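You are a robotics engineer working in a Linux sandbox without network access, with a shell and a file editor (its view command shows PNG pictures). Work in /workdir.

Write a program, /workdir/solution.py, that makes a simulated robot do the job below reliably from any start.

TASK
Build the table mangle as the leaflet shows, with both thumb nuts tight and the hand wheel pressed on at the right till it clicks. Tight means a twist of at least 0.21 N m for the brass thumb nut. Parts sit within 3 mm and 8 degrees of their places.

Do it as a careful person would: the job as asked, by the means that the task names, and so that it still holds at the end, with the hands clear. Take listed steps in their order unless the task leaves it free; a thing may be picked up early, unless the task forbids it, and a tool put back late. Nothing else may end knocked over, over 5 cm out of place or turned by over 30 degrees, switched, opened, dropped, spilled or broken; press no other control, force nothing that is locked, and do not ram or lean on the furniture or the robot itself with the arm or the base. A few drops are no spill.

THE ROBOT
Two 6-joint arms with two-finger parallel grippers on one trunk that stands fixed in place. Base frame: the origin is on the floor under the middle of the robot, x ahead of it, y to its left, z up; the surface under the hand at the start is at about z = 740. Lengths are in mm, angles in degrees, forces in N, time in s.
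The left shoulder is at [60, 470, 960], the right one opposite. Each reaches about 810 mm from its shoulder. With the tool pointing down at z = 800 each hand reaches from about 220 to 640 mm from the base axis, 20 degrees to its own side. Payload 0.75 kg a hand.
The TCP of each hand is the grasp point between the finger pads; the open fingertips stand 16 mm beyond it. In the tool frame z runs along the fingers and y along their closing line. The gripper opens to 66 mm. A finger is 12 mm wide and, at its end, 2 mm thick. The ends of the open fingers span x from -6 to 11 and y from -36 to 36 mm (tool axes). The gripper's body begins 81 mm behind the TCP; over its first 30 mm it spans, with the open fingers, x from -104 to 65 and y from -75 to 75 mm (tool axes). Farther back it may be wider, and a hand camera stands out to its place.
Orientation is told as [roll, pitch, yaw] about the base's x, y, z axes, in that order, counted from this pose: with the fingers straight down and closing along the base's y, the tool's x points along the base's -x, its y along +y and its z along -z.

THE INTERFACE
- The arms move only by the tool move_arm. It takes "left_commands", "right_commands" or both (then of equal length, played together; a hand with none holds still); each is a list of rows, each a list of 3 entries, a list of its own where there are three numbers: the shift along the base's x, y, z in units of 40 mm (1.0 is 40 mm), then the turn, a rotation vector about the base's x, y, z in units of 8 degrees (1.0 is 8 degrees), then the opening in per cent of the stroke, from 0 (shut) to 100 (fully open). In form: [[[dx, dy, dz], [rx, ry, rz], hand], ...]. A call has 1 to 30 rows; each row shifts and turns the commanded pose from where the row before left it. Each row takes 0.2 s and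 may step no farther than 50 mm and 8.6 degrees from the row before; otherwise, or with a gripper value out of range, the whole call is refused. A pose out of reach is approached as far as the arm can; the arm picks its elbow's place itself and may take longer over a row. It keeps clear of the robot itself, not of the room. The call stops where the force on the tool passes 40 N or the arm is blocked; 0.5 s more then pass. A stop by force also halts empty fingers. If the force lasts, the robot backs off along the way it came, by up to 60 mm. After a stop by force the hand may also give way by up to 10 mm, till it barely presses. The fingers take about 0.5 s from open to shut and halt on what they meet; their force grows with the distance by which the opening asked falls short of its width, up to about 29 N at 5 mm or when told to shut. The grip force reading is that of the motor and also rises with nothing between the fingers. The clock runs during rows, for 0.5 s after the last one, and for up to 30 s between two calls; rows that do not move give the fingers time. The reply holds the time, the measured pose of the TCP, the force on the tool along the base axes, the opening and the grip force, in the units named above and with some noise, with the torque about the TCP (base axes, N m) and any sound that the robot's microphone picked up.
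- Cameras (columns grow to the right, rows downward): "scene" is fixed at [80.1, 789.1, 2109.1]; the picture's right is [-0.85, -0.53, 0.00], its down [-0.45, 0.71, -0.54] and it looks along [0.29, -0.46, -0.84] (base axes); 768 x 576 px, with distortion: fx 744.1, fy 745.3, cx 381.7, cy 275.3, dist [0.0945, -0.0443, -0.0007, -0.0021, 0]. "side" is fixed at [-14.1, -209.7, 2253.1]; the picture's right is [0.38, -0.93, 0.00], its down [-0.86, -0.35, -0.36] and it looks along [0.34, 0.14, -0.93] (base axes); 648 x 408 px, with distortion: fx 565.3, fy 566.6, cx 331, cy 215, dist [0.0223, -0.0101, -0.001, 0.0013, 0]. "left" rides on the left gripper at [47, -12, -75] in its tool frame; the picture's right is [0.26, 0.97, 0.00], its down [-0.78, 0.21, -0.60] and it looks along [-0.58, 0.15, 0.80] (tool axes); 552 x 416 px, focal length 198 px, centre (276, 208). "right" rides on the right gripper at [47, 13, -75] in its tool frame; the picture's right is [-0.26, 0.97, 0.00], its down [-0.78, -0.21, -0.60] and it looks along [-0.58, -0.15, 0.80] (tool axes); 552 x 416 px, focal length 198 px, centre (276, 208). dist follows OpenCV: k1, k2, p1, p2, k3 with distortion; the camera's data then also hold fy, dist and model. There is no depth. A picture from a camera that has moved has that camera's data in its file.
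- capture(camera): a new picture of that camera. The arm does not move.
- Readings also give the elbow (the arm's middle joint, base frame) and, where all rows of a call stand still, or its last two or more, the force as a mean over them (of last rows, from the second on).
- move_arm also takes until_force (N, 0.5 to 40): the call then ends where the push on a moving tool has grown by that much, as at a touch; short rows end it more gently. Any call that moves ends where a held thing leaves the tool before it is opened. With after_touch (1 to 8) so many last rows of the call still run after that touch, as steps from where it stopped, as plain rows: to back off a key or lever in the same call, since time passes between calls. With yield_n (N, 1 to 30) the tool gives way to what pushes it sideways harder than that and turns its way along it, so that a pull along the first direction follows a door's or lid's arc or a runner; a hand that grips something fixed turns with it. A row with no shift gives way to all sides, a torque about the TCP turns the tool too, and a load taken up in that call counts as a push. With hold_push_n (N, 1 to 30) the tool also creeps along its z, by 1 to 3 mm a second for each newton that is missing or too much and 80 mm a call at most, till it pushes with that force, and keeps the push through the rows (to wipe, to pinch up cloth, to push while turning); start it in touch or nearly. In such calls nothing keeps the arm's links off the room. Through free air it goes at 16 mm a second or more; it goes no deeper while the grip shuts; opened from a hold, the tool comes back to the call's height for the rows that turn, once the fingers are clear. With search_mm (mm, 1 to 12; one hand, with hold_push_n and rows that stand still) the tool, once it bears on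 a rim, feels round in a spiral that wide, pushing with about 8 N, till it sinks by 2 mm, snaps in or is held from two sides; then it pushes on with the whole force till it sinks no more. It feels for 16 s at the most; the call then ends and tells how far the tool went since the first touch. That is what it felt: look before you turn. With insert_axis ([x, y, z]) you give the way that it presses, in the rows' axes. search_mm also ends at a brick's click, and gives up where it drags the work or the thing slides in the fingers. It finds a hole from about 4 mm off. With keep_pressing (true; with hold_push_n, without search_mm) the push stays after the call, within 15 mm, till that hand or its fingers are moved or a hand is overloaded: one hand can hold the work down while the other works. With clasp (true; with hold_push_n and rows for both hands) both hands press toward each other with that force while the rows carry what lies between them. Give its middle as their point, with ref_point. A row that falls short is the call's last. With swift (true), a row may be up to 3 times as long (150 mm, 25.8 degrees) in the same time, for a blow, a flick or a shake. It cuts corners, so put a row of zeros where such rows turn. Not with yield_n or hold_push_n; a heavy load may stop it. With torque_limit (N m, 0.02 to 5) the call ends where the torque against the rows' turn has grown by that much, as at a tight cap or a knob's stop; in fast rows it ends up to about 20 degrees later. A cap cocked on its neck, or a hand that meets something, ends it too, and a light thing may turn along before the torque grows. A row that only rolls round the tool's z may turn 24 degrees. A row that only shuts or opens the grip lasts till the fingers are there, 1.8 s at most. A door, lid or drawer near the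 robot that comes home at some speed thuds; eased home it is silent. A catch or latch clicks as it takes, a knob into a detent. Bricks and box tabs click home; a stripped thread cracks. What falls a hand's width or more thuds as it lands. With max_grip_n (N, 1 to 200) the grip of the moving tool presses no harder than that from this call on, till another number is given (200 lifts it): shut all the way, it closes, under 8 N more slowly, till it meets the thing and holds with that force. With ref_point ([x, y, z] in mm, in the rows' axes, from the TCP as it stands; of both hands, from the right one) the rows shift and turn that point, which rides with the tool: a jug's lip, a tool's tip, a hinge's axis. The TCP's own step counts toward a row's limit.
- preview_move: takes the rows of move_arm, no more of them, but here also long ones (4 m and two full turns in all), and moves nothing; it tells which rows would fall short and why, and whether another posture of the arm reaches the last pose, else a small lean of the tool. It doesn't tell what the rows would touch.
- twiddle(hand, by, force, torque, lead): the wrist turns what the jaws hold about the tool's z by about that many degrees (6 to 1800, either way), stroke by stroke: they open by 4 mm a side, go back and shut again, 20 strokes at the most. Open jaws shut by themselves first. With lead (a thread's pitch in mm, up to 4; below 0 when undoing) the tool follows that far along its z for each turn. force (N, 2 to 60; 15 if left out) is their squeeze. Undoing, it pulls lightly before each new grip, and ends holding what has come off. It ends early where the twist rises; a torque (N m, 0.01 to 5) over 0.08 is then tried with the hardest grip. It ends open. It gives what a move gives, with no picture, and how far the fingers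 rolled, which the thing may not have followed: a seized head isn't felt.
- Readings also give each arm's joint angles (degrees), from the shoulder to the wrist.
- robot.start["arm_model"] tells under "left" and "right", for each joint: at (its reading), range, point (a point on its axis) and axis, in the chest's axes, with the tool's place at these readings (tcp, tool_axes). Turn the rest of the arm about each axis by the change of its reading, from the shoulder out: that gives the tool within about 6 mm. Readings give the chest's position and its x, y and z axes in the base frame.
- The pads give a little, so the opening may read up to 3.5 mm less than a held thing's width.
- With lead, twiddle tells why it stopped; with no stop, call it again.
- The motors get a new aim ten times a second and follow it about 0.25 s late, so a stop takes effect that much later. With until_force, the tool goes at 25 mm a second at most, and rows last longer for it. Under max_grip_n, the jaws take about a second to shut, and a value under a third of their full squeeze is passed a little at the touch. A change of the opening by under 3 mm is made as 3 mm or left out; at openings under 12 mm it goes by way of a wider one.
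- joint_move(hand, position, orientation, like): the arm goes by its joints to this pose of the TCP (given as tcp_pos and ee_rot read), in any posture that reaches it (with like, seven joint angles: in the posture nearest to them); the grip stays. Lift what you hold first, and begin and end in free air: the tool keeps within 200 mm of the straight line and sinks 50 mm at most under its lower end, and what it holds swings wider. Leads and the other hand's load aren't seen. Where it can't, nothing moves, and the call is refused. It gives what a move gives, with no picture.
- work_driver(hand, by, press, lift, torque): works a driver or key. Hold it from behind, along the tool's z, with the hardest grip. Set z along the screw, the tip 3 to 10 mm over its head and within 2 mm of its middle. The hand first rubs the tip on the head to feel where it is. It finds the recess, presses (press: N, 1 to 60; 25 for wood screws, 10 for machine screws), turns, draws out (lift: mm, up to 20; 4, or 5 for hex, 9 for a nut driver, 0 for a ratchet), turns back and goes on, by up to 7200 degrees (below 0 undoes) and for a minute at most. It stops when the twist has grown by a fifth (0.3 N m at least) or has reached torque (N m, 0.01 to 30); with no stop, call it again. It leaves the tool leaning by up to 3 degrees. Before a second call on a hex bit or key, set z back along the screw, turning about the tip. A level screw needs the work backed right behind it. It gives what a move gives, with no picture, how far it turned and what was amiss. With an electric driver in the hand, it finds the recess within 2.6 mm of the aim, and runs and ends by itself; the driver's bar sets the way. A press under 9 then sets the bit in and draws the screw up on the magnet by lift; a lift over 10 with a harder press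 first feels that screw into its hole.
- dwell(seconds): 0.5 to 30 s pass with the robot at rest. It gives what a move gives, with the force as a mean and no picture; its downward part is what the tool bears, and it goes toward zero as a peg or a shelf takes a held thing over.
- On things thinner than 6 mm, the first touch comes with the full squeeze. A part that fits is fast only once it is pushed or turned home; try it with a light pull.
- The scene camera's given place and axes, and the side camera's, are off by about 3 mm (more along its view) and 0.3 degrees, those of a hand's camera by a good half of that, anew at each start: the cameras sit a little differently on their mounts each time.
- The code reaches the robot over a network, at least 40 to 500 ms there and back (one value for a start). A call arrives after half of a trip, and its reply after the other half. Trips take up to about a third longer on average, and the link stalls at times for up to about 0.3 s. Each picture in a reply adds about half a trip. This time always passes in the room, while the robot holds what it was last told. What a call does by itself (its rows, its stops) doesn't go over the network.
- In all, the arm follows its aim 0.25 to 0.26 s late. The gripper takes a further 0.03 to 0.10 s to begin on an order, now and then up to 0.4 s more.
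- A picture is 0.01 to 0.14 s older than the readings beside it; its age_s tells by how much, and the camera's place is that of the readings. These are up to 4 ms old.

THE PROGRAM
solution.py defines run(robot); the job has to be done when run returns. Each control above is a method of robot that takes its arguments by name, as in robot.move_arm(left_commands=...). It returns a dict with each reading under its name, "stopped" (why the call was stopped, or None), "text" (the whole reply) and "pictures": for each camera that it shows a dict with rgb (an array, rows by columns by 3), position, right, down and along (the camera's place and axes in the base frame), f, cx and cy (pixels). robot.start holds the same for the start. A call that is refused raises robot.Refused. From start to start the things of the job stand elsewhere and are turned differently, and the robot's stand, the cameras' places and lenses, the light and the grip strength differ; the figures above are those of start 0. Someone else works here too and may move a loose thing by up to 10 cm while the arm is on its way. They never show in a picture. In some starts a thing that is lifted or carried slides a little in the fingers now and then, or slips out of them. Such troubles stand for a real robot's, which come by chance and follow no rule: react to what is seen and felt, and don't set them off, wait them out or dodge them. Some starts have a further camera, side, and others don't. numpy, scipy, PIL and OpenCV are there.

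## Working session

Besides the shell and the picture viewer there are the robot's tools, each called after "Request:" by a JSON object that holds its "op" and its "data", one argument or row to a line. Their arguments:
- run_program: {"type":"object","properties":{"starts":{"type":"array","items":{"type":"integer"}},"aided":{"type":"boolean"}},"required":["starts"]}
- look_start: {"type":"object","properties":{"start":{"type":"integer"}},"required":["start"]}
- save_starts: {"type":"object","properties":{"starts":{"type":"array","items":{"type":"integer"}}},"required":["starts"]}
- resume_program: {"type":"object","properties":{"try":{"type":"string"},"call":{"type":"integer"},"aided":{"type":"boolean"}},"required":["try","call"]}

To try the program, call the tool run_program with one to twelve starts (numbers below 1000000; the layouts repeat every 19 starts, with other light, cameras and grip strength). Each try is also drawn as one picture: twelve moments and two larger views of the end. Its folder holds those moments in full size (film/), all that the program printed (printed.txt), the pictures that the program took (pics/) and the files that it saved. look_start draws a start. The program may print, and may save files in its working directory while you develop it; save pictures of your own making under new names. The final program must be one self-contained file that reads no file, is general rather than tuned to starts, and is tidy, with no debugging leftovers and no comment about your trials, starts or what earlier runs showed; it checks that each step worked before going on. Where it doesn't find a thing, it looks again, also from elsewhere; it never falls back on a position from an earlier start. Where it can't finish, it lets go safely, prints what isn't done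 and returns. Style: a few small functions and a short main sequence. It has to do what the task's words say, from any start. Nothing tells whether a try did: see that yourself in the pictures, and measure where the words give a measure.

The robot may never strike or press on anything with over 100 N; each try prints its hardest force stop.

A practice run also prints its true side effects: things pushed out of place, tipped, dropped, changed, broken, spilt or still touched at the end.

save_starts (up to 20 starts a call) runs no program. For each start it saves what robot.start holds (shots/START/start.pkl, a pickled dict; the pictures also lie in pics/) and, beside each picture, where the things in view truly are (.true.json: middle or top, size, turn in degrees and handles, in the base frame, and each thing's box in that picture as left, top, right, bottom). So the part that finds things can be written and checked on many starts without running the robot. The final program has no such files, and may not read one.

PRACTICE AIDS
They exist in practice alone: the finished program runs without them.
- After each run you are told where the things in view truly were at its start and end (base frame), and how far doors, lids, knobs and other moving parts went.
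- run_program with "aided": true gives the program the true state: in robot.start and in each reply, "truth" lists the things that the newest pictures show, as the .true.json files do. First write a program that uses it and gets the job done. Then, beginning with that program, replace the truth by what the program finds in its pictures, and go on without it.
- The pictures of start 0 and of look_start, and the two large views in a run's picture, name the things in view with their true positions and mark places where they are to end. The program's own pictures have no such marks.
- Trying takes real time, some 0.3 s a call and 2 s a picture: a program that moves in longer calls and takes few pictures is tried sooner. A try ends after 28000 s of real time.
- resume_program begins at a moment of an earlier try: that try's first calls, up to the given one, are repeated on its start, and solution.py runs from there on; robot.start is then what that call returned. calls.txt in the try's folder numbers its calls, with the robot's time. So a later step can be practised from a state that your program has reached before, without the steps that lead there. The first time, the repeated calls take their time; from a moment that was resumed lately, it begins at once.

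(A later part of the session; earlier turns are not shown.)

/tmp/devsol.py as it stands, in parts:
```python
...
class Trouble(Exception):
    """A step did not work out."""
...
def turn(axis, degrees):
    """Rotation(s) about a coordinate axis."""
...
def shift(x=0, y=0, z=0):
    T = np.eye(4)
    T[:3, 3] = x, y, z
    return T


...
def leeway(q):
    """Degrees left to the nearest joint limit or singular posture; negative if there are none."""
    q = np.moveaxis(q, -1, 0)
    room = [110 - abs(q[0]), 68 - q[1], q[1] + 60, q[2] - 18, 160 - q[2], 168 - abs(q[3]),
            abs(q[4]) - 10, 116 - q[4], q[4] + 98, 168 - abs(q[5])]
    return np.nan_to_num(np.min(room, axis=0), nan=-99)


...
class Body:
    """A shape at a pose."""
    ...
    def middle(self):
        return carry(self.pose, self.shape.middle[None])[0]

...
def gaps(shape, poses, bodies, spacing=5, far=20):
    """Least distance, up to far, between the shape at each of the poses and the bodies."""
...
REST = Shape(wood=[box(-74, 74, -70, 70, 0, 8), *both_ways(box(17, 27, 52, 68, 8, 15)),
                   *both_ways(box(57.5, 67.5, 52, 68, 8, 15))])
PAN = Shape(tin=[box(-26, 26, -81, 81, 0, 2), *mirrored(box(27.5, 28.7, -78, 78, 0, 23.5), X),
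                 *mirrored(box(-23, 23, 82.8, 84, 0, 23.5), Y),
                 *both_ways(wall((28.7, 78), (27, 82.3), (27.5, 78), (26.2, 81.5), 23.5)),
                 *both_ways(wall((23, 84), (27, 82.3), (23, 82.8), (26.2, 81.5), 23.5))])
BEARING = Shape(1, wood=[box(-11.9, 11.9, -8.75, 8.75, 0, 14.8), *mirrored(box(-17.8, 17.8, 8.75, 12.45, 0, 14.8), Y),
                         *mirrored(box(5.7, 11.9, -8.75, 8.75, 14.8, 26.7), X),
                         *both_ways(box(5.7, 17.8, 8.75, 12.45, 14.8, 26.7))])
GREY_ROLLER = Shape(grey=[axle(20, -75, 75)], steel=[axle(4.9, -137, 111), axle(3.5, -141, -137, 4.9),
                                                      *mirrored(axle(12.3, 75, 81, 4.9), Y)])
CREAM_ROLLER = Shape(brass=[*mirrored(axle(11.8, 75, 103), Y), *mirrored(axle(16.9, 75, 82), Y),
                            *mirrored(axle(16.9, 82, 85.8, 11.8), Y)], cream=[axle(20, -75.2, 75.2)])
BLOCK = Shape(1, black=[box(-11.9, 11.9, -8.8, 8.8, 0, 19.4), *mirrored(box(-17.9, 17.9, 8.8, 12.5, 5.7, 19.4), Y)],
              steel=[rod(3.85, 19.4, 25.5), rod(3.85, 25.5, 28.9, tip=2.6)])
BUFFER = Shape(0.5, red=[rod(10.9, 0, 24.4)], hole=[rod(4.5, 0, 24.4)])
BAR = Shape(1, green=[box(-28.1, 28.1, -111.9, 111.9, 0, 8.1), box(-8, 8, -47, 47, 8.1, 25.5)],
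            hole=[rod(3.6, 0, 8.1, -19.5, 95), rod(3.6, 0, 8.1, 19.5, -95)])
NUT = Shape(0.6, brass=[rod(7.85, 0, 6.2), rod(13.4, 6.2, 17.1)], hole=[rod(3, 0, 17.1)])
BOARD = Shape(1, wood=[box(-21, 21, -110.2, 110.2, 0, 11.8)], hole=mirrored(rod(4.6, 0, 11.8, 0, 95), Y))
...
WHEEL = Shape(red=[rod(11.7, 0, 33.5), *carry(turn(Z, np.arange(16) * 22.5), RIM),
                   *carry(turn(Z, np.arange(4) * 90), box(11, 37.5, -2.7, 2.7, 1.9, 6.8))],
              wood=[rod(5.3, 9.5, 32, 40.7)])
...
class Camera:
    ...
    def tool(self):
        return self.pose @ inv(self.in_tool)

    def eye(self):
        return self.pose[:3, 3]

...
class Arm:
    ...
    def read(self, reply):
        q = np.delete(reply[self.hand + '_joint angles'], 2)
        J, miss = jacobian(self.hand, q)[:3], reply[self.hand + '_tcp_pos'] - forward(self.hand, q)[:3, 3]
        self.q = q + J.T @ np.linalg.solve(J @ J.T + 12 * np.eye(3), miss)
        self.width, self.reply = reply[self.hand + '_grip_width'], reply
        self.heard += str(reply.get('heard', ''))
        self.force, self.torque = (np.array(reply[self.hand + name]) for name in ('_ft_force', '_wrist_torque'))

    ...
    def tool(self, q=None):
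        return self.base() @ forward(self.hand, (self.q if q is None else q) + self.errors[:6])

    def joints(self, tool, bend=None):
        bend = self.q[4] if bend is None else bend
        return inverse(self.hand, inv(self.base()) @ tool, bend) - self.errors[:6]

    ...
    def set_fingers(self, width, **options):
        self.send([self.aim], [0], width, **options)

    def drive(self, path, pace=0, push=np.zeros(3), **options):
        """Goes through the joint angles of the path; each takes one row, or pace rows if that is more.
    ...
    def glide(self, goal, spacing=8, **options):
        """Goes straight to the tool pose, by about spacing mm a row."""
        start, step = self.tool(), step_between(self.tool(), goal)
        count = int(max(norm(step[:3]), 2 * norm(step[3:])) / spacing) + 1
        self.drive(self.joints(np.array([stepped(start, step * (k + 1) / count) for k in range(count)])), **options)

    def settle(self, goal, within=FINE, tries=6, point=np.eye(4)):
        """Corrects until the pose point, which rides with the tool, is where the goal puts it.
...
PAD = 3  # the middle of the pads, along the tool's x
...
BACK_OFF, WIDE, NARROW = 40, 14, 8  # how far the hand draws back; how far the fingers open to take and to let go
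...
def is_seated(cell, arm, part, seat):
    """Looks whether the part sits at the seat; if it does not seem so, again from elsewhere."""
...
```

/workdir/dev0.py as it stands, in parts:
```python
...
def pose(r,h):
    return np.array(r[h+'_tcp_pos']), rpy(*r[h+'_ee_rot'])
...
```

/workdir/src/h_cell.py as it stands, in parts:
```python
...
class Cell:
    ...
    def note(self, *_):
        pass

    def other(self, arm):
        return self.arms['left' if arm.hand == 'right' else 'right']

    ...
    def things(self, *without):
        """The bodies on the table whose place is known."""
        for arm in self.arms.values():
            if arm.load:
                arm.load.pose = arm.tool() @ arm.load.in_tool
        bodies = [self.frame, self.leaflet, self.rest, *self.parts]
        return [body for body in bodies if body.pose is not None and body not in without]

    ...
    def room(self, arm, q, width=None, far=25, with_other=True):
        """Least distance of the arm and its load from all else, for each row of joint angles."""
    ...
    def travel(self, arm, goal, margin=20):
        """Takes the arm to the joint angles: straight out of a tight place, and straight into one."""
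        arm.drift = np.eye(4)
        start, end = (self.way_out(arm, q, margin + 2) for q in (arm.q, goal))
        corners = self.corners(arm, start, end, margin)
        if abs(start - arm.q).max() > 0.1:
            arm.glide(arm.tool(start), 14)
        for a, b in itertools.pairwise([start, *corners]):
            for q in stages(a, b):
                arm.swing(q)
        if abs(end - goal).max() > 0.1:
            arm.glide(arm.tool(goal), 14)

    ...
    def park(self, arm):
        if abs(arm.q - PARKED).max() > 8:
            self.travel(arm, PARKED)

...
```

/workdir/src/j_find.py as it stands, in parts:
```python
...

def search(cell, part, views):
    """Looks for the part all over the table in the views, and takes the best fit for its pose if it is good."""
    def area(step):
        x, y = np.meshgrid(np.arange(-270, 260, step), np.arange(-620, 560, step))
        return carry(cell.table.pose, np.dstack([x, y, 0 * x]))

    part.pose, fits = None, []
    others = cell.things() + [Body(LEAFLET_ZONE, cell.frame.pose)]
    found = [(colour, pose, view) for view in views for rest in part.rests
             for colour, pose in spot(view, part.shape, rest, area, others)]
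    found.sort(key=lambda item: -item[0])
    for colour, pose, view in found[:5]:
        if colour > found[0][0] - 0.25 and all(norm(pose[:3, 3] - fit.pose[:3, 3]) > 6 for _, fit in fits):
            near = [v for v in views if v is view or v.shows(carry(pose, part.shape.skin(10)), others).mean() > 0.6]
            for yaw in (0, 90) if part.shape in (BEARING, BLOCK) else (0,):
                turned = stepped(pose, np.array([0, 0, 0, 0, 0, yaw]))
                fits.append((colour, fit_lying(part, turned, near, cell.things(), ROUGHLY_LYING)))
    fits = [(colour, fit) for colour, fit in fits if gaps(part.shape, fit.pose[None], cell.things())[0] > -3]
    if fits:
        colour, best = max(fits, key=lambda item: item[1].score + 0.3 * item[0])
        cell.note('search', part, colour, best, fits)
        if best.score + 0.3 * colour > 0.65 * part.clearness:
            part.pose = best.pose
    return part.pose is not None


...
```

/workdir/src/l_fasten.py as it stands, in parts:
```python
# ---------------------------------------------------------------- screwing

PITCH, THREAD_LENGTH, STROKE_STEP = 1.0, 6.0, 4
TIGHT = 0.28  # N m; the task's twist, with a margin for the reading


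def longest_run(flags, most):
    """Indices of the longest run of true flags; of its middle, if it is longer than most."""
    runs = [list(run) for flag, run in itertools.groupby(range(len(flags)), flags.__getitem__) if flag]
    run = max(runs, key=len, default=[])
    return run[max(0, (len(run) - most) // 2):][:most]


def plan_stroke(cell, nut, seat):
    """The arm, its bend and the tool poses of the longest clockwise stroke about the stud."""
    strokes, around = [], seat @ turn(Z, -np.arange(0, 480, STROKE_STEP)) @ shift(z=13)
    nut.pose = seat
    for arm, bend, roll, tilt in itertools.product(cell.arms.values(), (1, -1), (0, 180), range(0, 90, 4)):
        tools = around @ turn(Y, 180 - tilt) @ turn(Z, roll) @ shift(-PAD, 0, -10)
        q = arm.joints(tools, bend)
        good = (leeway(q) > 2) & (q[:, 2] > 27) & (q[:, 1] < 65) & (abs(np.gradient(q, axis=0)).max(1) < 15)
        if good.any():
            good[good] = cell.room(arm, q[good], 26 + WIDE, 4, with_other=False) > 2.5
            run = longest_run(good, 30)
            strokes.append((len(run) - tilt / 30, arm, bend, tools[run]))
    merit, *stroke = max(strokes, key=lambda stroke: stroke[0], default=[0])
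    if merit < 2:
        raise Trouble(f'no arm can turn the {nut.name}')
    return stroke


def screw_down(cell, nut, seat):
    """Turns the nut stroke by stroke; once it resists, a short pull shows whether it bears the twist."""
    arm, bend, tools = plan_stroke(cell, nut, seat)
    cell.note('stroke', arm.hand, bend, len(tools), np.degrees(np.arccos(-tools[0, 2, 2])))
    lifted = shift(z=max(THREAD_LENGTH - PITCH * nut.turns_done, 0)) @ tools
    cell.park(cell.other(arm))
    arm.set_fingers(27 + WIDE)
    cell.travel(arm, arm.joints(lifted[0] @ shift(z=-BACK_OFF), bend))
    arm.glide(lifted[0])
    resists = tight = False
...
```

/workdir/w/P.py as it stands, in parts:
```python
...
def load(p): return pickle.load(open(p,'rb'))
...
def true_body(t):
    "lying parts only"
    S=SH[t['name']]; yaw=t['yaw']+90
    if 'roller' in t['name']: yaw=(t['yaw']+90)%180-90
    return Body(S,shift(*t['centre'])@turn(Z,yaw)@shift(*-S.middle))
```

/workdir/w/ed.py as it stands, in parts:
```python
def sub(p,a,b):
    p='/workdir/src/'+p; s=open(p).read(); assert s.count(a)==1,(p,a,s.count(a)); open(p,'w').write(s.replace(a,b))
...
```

```bash
cd /workdir && cat w/ed.py && cat > /tmp/e.py <<'EOF'
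exec(open('/workdir/w/ed.py').read())
sub('j_find.py',"""    fits = [(colour, fit) for colour, fit in fits if gaps(part.shape, fit.pose[None], cell.things())[0] > -3]
""","""    fits = [(colour, fit) for colour, fit in fits if not overlaps(fit.body, cell.things())]
""")
sub('j_find.py',"""def search(cell, part, views):""","""def overlaps(body, others):
    twins = [other for other in others if other.shape is body.shape]
    return (gaps(body.shape, body.pose[None], others)[0] < -3
            or any(norm(twin.middle() - body.middle()) < 18 for twin in twins))


def search(cell, part, views):""")
sub('h_cell.py',"""        arm.drift = np.eye(4)
        start, end =""","""        if np.isnan(goal).any():
            raise Trouble(f'the {arm.hand} arm cannot reach that far')
        arm.drift = np.eye(4)
        start, end =""")
open('/workdir/src/l_fasten.py','w').write('''# ---------------------------------------------------------------- screwing

PITCH, THREAD_LENGTH, STROKE_STEP, NUT_WIDTH = 1.0, 6.0, 4, 27
TIGHT = 0.27  # N m; the task's twist, with a margin for the reading


def longest_run(flags, most):
    """Indices of the longest run of true flags; of its middle, if it is longer than most."""
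    runs = [list(run) for flag, run in itertools.groupby(range(len(flags)), flags.__getitem__) if flag]
    run = max(runs, key=len, default=[])
    return run[max(0, (len(run) - most) // 2):][:most]


def plan_stroke(cell, nut, seat):
    """The arm, its bend and the tool poses of the longest clockwise stroke about the stud."""
    strokes, around = [], seat @ turn(Z, -np.arange(0, 480, STROKE_STEP)) @ shift(z=13)
    nut.pose = seat
    for arm, bend, roll, tilt in itertools.product(cell.arms.values(), (1, -1), (0, 180), range(0, 90, 4)):
        tools = around @ turn(Y, 180 - tilt) @ turn(Z, roll) @ shift(-PAD, 0, -10)
        q, clear = arm.joints(tools, bend), arm.joints(shift(z=THREAD_LENGTH) @ tools @ shift(z=-BACK_OFF), bend)
        good = ((leeway(q) > 2) & (leeway(clear) > 0) & (q[:, 2] > 27) & (q[:, 1] < 65)
                & (abs(np.gradient(q, axis=0)).max(1) < 15) & (abs(clear - q).max(1) < 45))
        if good.any():
            good[good] = cell.room(arm, q[good], NUT_WIDTH + WIDE, 4, with_other=False) > 2
            run = longest_run(good, 30)
            strokes.append((len(run) - tilt / 30, arm, bend, tools[run]))
    merit, *stroke = max(strokes, key=lambda stroke: stroke[0], default=[0])
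    if merit < 6:
        raise Trouble(f'no arm can turn the {nut.name}')
    return stroke


def twist(arm, seat):
    """The torque on the hand about the stud, the friction of the joints included."""
    return arm.torque[2] + np.cross((arm.tool() - seat)[:3, 3], arm.force)[2] / 1000


def bears_twist(cell, arm, seat, path, friction):
    """Twists the nut ever harder; returns whether it comes to resist with the torque asked."""
    arm.set_fingers(0)
    for q in path[2:14:2]:
        arm.drive([q])
        cell.note('twist', round(twist(arm, seat) - friction, 2), round(friction, 2), arm.torque[2], arm.force, arm.width)
        if twist(arm, seat) - friction > TIGHT:
            return True
    return False


def screw_down(cell, nut, seat):
    """Turns the nut stroke by stroke till it is tight."""
    arm, bend, tools = plan_stroke(cell, nut, seat)
    cell.note('stroke', arm.hand, bend, len(tools), np.degrees(np.arccos(-tools[0, 2, 2])))
    cell.park(cell.other(arm))
    arm.set_fingers(NUT_WIDTH + WIDE, max_grip_n=nut.squeeze)

    def stroke():
        return shift(z=max(THREAD_LENGTH - PITCH * nut.turns_done, 0)) @ tools

    cell.travel(arm, arm.joints(stroke()[0] @ shift(z=-BACK_OFF), bend))
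    arm.glide(stroke()[0])
    resists, tight, frictions = False, False, [0.1]
    while not tight and nut.turns_done < 10:
        path = arm.joints(stroke())
        miss = arm.settle(stroke()[0], np.array([3, 3, 3.5, 4, 4, 4]), 3)
        try:
            if resists:
                resists, tight = False, bears_twist(cell, arm, seat, path, np.median(frictions))
            else:
                arm.drive(path[1:], fingers=0, torque_limit=TIGHT)
                resists = twist(arm, seat) > np.median(frictions) + TIGHT / 2
                frictions += [] if resists else [twist(arm, seat)]
        except Stopped:
            resists = True
        reached = norm(path - arm.q, axis=1).argmin()
        nut.turns_done += reached * STROKE_STEP / 360
        cell.note('turn', round(nut.turns_done, 2), reached, miss[:3], round(twist(arm, seat), 2), arm.torque[2], arm.force, arm.width)
        arm.drive(path[reached::-1], fingers=NUT_WIDTH + WIDE)
    arm.glide(stroke()[0] @ shift(z=-BACK_OFF))
    if not (tight and is_seated(cell, arm, nut, seat)):
        raise Trouble(f'the {nut.name} did not come tight')
''')
EOF
python /tmp/e.py
(timeout 550 python w/pl.py 0 1 2 3 4 5 > /tmp/pl_a.txt 2>&1 &) ; timeout 550 python w/pl.py 15 6 7 8 9 10 > /tmp/pl_b.txt 2>&1; cat /tmp/pl_a.txt | cut -c1-200 | head -50
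```

```text
def sub(p,a,b):
    p='/workdir/src/'+p; s=open(p).read(); assert s.count(a)==1,(p,a,s.count(a)); open(p,'w').write(s.replace(a,b))
def between(p,a,b,new):
    p='/workdir/src/'+p; s=open(p).read(); i=s.index(a); j=s.index(b,i+1) if b else len(s); open(p,'w').write(s[:i]+new+s[j:])
make 4.026288270950317 [('cream roller', 752), ('grey roller', 672), ('top bar', 312), ('hand wheel', 248), ('drip pan', 1655), ('feed board', 1099), ('bearing', 720), ('pressure block', 480), ('buffe
== layout 0
drip pan       15.1s take:r c2.0 w1 t42 az117v L29 | pass:r c2.5 w1 t50 az103v L29 >pass:l c0.9 w1 t18 az-48^ L10 | put:l c4.5 w1 t33 az-48^ L4 s12
bearing         0.9s take:l c1.5 w25 t48 az-3^ L24 | put:l c2.8 w25 t48 az0^ L2 s0
bearing         3.6s take:l c1.0 w25 t48 az-4v L28 | put:l c2.5 w25 t48 az0v L17 s0
grey roller    47.3s --------
cream roller   26.0s take:l c2.0 w40 t27 az17^ L21 | put:l c2.8 w40 t40 az-29^ L13 s0
pressure block  1.3s take:r c1.4 w25 t54 az16v L18 | put:r c4.5 w25 t54 az0v L6 s20
pressure block  0.8s take:l c1.4 w25 t24 az5^ L23 | put:l c2.0 w25 t24 az0^ L25 s0
buffer          6.5s take:l c1.3 w22 t54 az-50^ L6 | put:l c2.0 w22 t54 az0^ L8 s0
buffer          4.5s take:l c1.0 w22 t30 az-72^ L19 | put:l c1.3 w22 t30 az0^ L29 s0
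top bar         0.6s take:l c0.8 w16 t42 az70v L20 | put:l c2.0 w16 t42 az-90v L14 s0
thumb nut       6.0s take:r c1.2 w27 t54 az49v L24 | put:r c2.0 w27 t54 az30v L19 s0
thumb nut       3.9s take:r c1.5 w27 t54 az14v L7 | lay:r c1.1 w27 t54 az90v L23 | lay:l c1.1 w27 t24 az-90^ L23 | put:l c0.8 w27 t24 az10^ L34 s0
feed board     60.4s take:l c1.2 w42 t0 az98^ L23 | pass:l c1.4 w42 t53 az-10^ L42 >pass:r c0.6 w12 t77 az90v L40 | put:r c4.0 w12 t90 az48v L2 s8
hand wheel      0.6s take:r c0.6 w23 t24 az-11^ L18 | put:r c1.1 w23 t72 az74v L8 s0
== layout 1
drip pan       16.6s take:r c1.3 w1 t54 az73v L27 | pass:r c2.3 w1 t61 az105v L32 >pass:l c0.9 w1 t13 az-37^ L9 | put:l c3.7 w1 t30 az-39^ L6 s12
bearing         1.5s take:l c1.0 w25 t54 az20^ L29 | put:l c1.9 w25 t54 az0^ L12 s0
bearing         3.0s take:l c1.0 w25 t54 az11v L22 | put:l c2.5 w25 t54 az0v L17 s0
grey roller    32.8s take:l c2.5 w40 t21 az11^ L15 | put:l c1.8 w40 t36 az-10^ L16 s0
cream roller   15.7s take:l c0.8 w40 t14 az-29^ L24 | put:l c2.0 w40 t34 az-22^ L21 s0
pressure block  1.2s take:l c1.2 w25 t54 az-35v L13 | put:l c4.0 w25 t54 az0v L19 s20
pressure block  1.1s take:l c1.6 w25 t24 az-18^ L10 | put:l c2.0 w25 t24 az0^ L21 s0
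buffer          4.4s take:l c1.1 w22 t36 az-62^ L13 | put:l c1.6 w22 t36 az0^ L12 s0
buffer          4.6s take:l c1.0 w22 t30 az-90^ L22 | put:l c1.3 w22 t30 az0^ L25 s0
top bar         0.6s take:l c1.1 w16 t24 az-91^ L30 | put:l c1.4 w16 t24 az-90^ L9 s0
thumb nut      15.7s take:r c1.1 w27 t6 az35v L18 | lay:r c1.0 w27 t6 az60v L22 | lay:l c1.2 w27 t36 az-90^ L19 | put:l c1.0 w27 t36 az-20^ L11 s0
thumb nut       5.5s take:r c1.3 w27 t54 az10v L15 | lay:r c1.1 w27 t54 az90v L24 | lay:l c1.1 w27 t24 az-90^ L24 | put:l c0.7 w27 t24 az20^ L37 s0
feed board     62.7s take:l c1.4 w42 t6 az99^ L23 | pass:l c2.1 w42 t33 az-18v L13 >pass:r c1.6 w12 t120 az24v L18 | put:r c5.4 w12 t84 az42^ L1 s1
hand wheel      0.4s take:r c0.6 w23 t24 az-13^ L17 | put:r c1.4 w23 t75 az71v L4 s0
== layout 2
drip pan       10.1s take:r c1.2 w1 t48 az84v L34 | pass:r c2.5 w1 t55 az104v L31 >pass:l c0.9 w1 t13 az-37^ L9 | put:l c3.5 w1 t30 az-39^ L10 s12
bearing         1.5s take:l c1.5 w25 t48 az-20v L18 | put:l c3.7 w25 t48 az0v L1 s0
bearing         1.8s take:l c1.2 w25 t48 az-14^ L19 | put:l c2.0 w25 t48 az0^ L17 s0
grey roller    38.8s take:l c3.0 w40 t24 az-17^ L13 | put:l c2.6 w40 t56 az-0^ L17 s0
cream roller   36.0s take:l c0.9 w40 t14 az40^ L23 | put:l c2.9 w40 t34 az-22^ L25 s0
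pressure block  8.8s take:l c1.0 w25 t0 az-30v L13 | lay:l c0.9 w25 t0 az40v L32 | lay:l c1.1 w25 t54 az40^ L24 | put:l c3.5 w25 t54 az0^ L8 s20
pressure block  1.6s take:l c1.4 w25 t18 az-21^ L21 | put:l c2.3 w25 t18 az0^ L21 s0
buffer          8.3s take:l c1.2 w22 t54 az-31^ L10 | put:l c2.0 w22 t54 az0^ L8 s0
buffer          5.5s take:l c1.1 w22 t30 az-70^ L14 | put:l c1.3 w22 t30 az0^ L29 s0
top bar         0.7s take:l c0.8 w16 t42 az-85v L26 | put:l c2.0 w16 t42 az-90v L14 s0
thumb nut       4.9s take:r c1.2 w27 t54 az65v L21 | put:r c2.0 w27 t54 az30v L19 s0
thumb nut       9.4s take:r c1.2 w27 t18 az35v L18 | lay:r c1.0 w27 t18 az0v L28 | lay:l c1.2 w27 t30 az-90^ L18 | put:l c0.7 w27 t30 az10^ L36 s0
feed board     55.6s take:l c1.4 w42 t0 az-99v L22 | pass:l c1.3 w42 t47 az-9v L44 >pass:r c0.6 w12 t88 az83v L40 | put:r c4.0 w12 t84 az36^ L4 s1
hand wheel      0.5s take:r c0.7 w23 t24 az6^ L10 | put:r c1.1 w23 t72 az74v L8 s0
```

```bash
cd /workdir && cut -c1-200 /tmp/pl_b.txt | head -16; python - <<'EOF'
exec(open('/workdir/w/P.py').read())
L=load('/workdir/w/layouts.pkl')
for s in range(19):
    g=[true_body(t) for t in L[s]]; 
    gr=[b for b in g if b.shape is GREY_ROLLER][0].pose; cr=[b for b in g if b.shape is CREAM_ROLLER][0].pose
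    rest=Body(REST,cr@shift(42.2,0,-28))
    near=sorted([(round(float(gaps(b.shape,b.pose[None],[rest],5,200)[0])),{id(PAN):'pan',id(BAR):'bar',id(BOARD):'board',id(BEARING):'brg',id(BLOCK):'blk',id(BUFFER):'buf',id(NUT):'nut',id(WHEEL):'whl'}.get(id(b.shape)),tuple(b.pose[:2,3].round().astype(int).tolist())) for b in g if b.shape not in(GREY_ROLLER,CREAM_ROLLER)])[:3]
    print(s,'grey',gr[:2,3].round(),round(np.degrees(np.arctan2(-gr[0,1],gr[1,1]))),'cream',cr[:2,3].round(),near)
EOF
```

```text
make 4.077411651611328 [('cream roller', 752), ('grey roller', 672), ('top bar', 312), ('hand wheel', 248), ('drip pan', 1655), ('feed board', 1099), ('bearing', 720), ('pressure block', 480), ('buffe
== layout 15
drip pan        6.6s take:r c1.2 w1 t54 az89v L30 | pass:r c2.1 w1 t61 az105v L34 >pass:l c0.7 w1 t9 az-15^ L9 | put:l c3.8 w1 t27 az-28^ L9 s12
bearing         2.8s take:l c1.0 w25 t54 az11v L21 | lay:l c1.0 w25 t54 az-60v L27 | lay:l c1.3 w25 t66 az-60^ L22 | put:l c9.2 w25 t66 az-2^ L0 s50
bearing         2.6s take:l c1.0 w25 t54 az38^ L25 | put:l c1.8 w25 t54 az0^ L17 s0
grey roller    29.9s --------
cream roller   37.8s take:l c2.5 w40 t27 az14^ L19 | put:l c4.4 w40 t40 az-29^ L20 s0
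pressure block  3.2s take:l c1.0 w25 t0 az167v L16 | lay:l c0.9 w25 t0 az-60v L29 | lay:l c1.3 w25 t66 az-60^ L17 | put:l c5.7 w25 t66 az-2^ L3 s20
pressure block  1.0s take:l c1.5 w25 t24 az27^ L11 | put:l c2.0 w25 t24 az0^ L20 s0
buffer         13.5s take:r c1.0 w22 t54 az70v L22 | put:r c4.8 w22 t54 az25v L8 s12
buffer          2.9s take:l c1.1 w22 t30 az-37^ L13 | put:l c1.3 w22 t30 az0^ L23 s0
top bar         2.6s take:l c0.9 w16 t54 az-94v L12 | put:l c3.9 w16 t55 az-83v L8 s5
thumb nut       9.3s take:r c1.2 w27 t12 az30v L17 | lay:r c1.0 w27 t12 az60v L28 | lay:r c1.2 w27 t60 az30^ L15 | put:r c1.5 w27 t60 az30^ L10 s0
thumb nut       8.8s take:r c1.2 w27 t24 az67v L24 | lay:r c1.2 w27 t24 az60v L18 | lay:l c1.2 w27 t30 az-90^ L22 | put:l c0.7 w27 t30 az-60^ L27 s0
feed board     52.7s take:l c1.1 w42 t0 az94^ L27 | pass:l c1.6 w42 t12 az-66^ L26 >pass:r c1.2 w12 t89 az30v L38 | put:r c5.1 w12 t84 az42^ L1 s1
hand wheel      0.7s take:r c1.1 w23 t42 az54^ L6 | put:r c1.5 w23 t65 az55v L9 s0
0 grey [741. 429.] -27 cream [665. 467.] [(27, 'bar', (518, 349)), (131, 'board', (396, 445)), (200, 'blk', (441, 81))]
1 grey [687. 478.] 28 cream [612. 438.] [(24, 'bar', (491, 451)), (114, 'board', (385, 477)), (184, 'brg', (413, 309))]
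2 grey [692. 447.] -17 cream [612. 472.] [(22, 'bar', (505, 404)), (136, 'board', (386, 424)), (200, 'blk', (362, 75))]
3 grey [668. 446.] 14 cream [586. 424.] [(34, 'bar', (470, 459)), (125, 'board', (377, 442)), (147, 'brg', (436, 214))]
4 grey [729. 441.] -6 cream [644. 449.] [(88, 'bar', (476, 366)), (200, 'blk', (450, 71)), (200, 'blk', (474, -30))]
5 grey [704. 390.] 8 cream [620. 378.] [(25, 'bar', (526, 425)), (55, 'brg', (531, 242)), (120, 'board', (420, 422))]
6 grey [768. 312.] 28 cream [694. 271.] [(57, 'bar', (524, 339)), (181, 'board', (372, 459)), (200, 'blk', (381, 58))]
7 grey [787. 314.] -21 cream [708. 343.] [(65, 'bar', (540, 311)), (178, 'brg', (412, 210)), (200, 'blk', (444, -14))]
8 grey [668. 469.] 17 cream [587. 444.] [(18, 'bar', (481, 458)), (105, 'board', (389, 467)), (105, 'brg', (464, 304))]
9 grey [675. 421.] 19 cream [595. 393.] [(30, 'bar', (473, 403)), (113, 'board', (375, 394)), (179, 'brg', (403, 238))]
10 grey [650. 388.] -3 cream [565. 391.] [(32, 'bar', (472, 424)), (59, 'brg', (456, 261)), (121, 'brg', (384, 225))]
11 grey [703. 373.] -21 cream [624. 402.] [(45, 'bar', (478, 461)), (156, 'brg', (451, 207)), (175, 'board', (373, 460))]
12 grey [718. 405.] -34 cream [647. 452.] [(41, 'bar', (496, 404)), (135, 'board', (375, 391)), (200, 'blk', (395, 102))]
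13 grey [676. 407.] 12 cream [593. 388.] [(21, 'bar', (493, 388)), (112, 'board', (405, 443)), (138, 'blk', (465, 139))]
14 grey [762. 408.] -10 cream [678. 422.] [(40, 'bar', (535, 453)), (172, 'brg', (450, 195)), (198, 'board', (406, 472))]
15 grey [748. 373.] -30 cream [673. 414.] [(39, 'bar', (535, 432)), (116, 'board', (425, 422)), (162, 'brg', (436, 258))]
16 grey [752. 449.] 17 cream [671. 424.] [(101, 'brg', (545, 310)), (117, 'bar', (469, 373)), (178, 'board', (395, 442))]
17 grey [673. 425.] 12 cream [590. 406.] [(42, 'bar', (463, 403)), (128, 'board', (386, 423)), (198, 'brg', (369, 244))]
18 grey [721. 405.] -8 cream [637. 415.] [(34, 'bar', (509, 468)), (59, 'brg', (531, 284)), (133, 'brg', (424, 240))]
```

Request:
{"op": "look_start", "data": {
  "start": 7
}}

```text
t: 0.0
left_tcp_pos: [345.3, 71.6, 1038.1]
left_ee_rot: [0.9, 0.5, -0.3]
left_ft_force: [-0.2, -0.3, -0.1]
left_wrist_torque: [-0.01, -0.02, 0.0]
left_grip_width: 65.9
left_grip_force: 0.1
left_joint angles: [54.4, 28.8, 0.0, 52.8, -0.1, 99.5, 54.1]
left_elbow: [174.9, 310.0, 1194.0]
right_tcp_pos: [356.8, -216.3, 1039.8]
right_ee_rot: [-0.6, 0.6, 0.2]
right_ft_force: [-0.4, 0.5, 0.1]
right_wrist_torque: [0.01, 0.0, -0.02]
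right_grip_width: 65.9
right_grip_force: 0.1
right_joint angles: [40.5, 6.6, 0.0, 85.7, 0.0, 88.6, 40.3]
right_elbow: [131.0, -408.9, 1251.2]
chest position: [0.0, -0.1, 960.0]
chest axes: [[1.0, 0.0, 0.0], [0.0, 1.0, 0.0], [0.0, 0.0, 1.0]]
pictures: runs/043_start7/pics/000_scene.png, runs/043_start7/pics/000_right.png, runs/043_start7/pics/000_left.png, runs/043_start7/pics/000_side.png
```

```bash
cd /workdir && grep -B6 -A8 "held thing left" runs/042_start29/printed.txt | grep -v '^$' | sed -e 's/ sd \[.*//' -e 's/  */ /g' | cut -c1-150 | head -24; grep -n "" runs/042_start29/calls.txt | sed -n '1,2p'
```

```text
[821 1293s] loose thumb nut left 0.68 64 [ 0. -0.6 -0.9 -0. 0. 0.4]
[821 1293s] settle [ 0.5 -0.1 -1.8 0.1 -0. 0.7]
[822 1295s] glide [-1.8 -1.3 0.2 0. 0.1 0.1]
[823 1295s] loose thumb nut left 0.68 60 [-0.3 0.1 -1. -0. 0. 0.6]
[824 1296s] settle [-0.7 -0. -0.7 0.2 0.3 0.3]
[825 1297s] width 26.6 27 33.3 [-1. -0. -0.6 0. 0.2 -0.2]
[826 1299s] EVENT None stopped in row 4 (left hand): the held thing left the tool; the commanded pose is now the measured one
the left arm was stopped in row 4 (left hand): the held thing left the tool; the commanded pose is now the measured one
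the thumb nut slipped out of the fingers
[834 1308s] search thumb nut 0.82 0.84 [375.2 -22.6 741.7 0. -0. 162.9]
[834 1308s] take:l c1.0 w27 t30 az-27^ L21 z2
[840 1317s] loose thumb nut left 0.72 68 [-0.8 0.6 -1. -0.1 -0. -2.1]
[841 1318s] settle [ 1.2 1.1 -0.8 -0. 0.3 -0.2]
[842 1320s] glide [ 1.2 0.3 0.3 -0.1 -0. 0.2]
[843 1320s] loose thumb nut left 0.69 59 [ 0.4 -0.7 -0.9 -0. 0. 1. ]
[844 1321s] settle [-0.1 0.4 -0.5 0.2 0.2 0.3]
1:1 4.2 s joint_move
2:2 5.5 s joint_move
```

View /workdir/runs/043_start7/pics/000_scene.png

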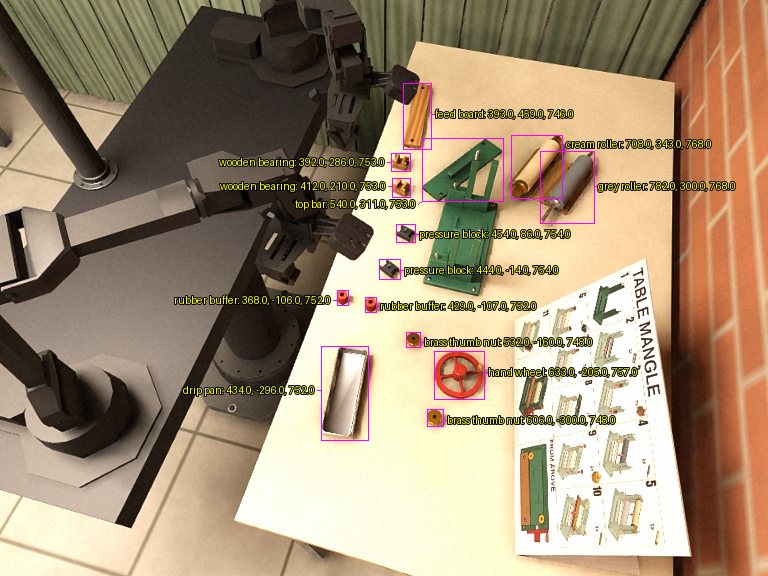

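```bash
cd /workdir && python - <<'EOF'
import json,numpy as np,cv2
d=json.load(open('runs/043_start7/pics/000_scene.json')); print(d.keys())
K=np.array([[d.get('fx',d.get('f')),0,d['cx']],[0,d['fy'],d['cy']],[0,0,1]])
for p in [(415,42),(675,82),(236,520),(672,570)]:
    u=cv2.undistortPoints(np.array([[p]],float),K,np.array(d['dist']))[0,0]
    r=u[0]*np.array(d['right'])+u[1]*np.array(d['down'])+np.array(d['along']); P=np.array(d['position']); print(p,(P+r*(740-P[2])/r[2]).round())
EOF
python - <<'EOF'
import cv2,numpy as np
ims=[cv2.resize(cv2.imread(f'/workdir/shots/{s}/pics/000_scene.png'),(512,384)) for s in (0,4,6,12,15,16)]
cv2.imwrite('/tmp/t.jpg',np.vstack([np.hstack(ims[:3]),np.hstack(ims[3:])]))
EOF
```

```text
dict_keys(['position', 'right', 'down', 'along', 'f', 'cx', 'cy', 'fy', 'dist', 'model', 'age_s'])
(415, 42) [326. 740. 740.]
(675, 82) [1027.  747.  740.]
(236, 520) [ 328. -549.  740.]
(672, 570) [1022. -432.  740.]
```

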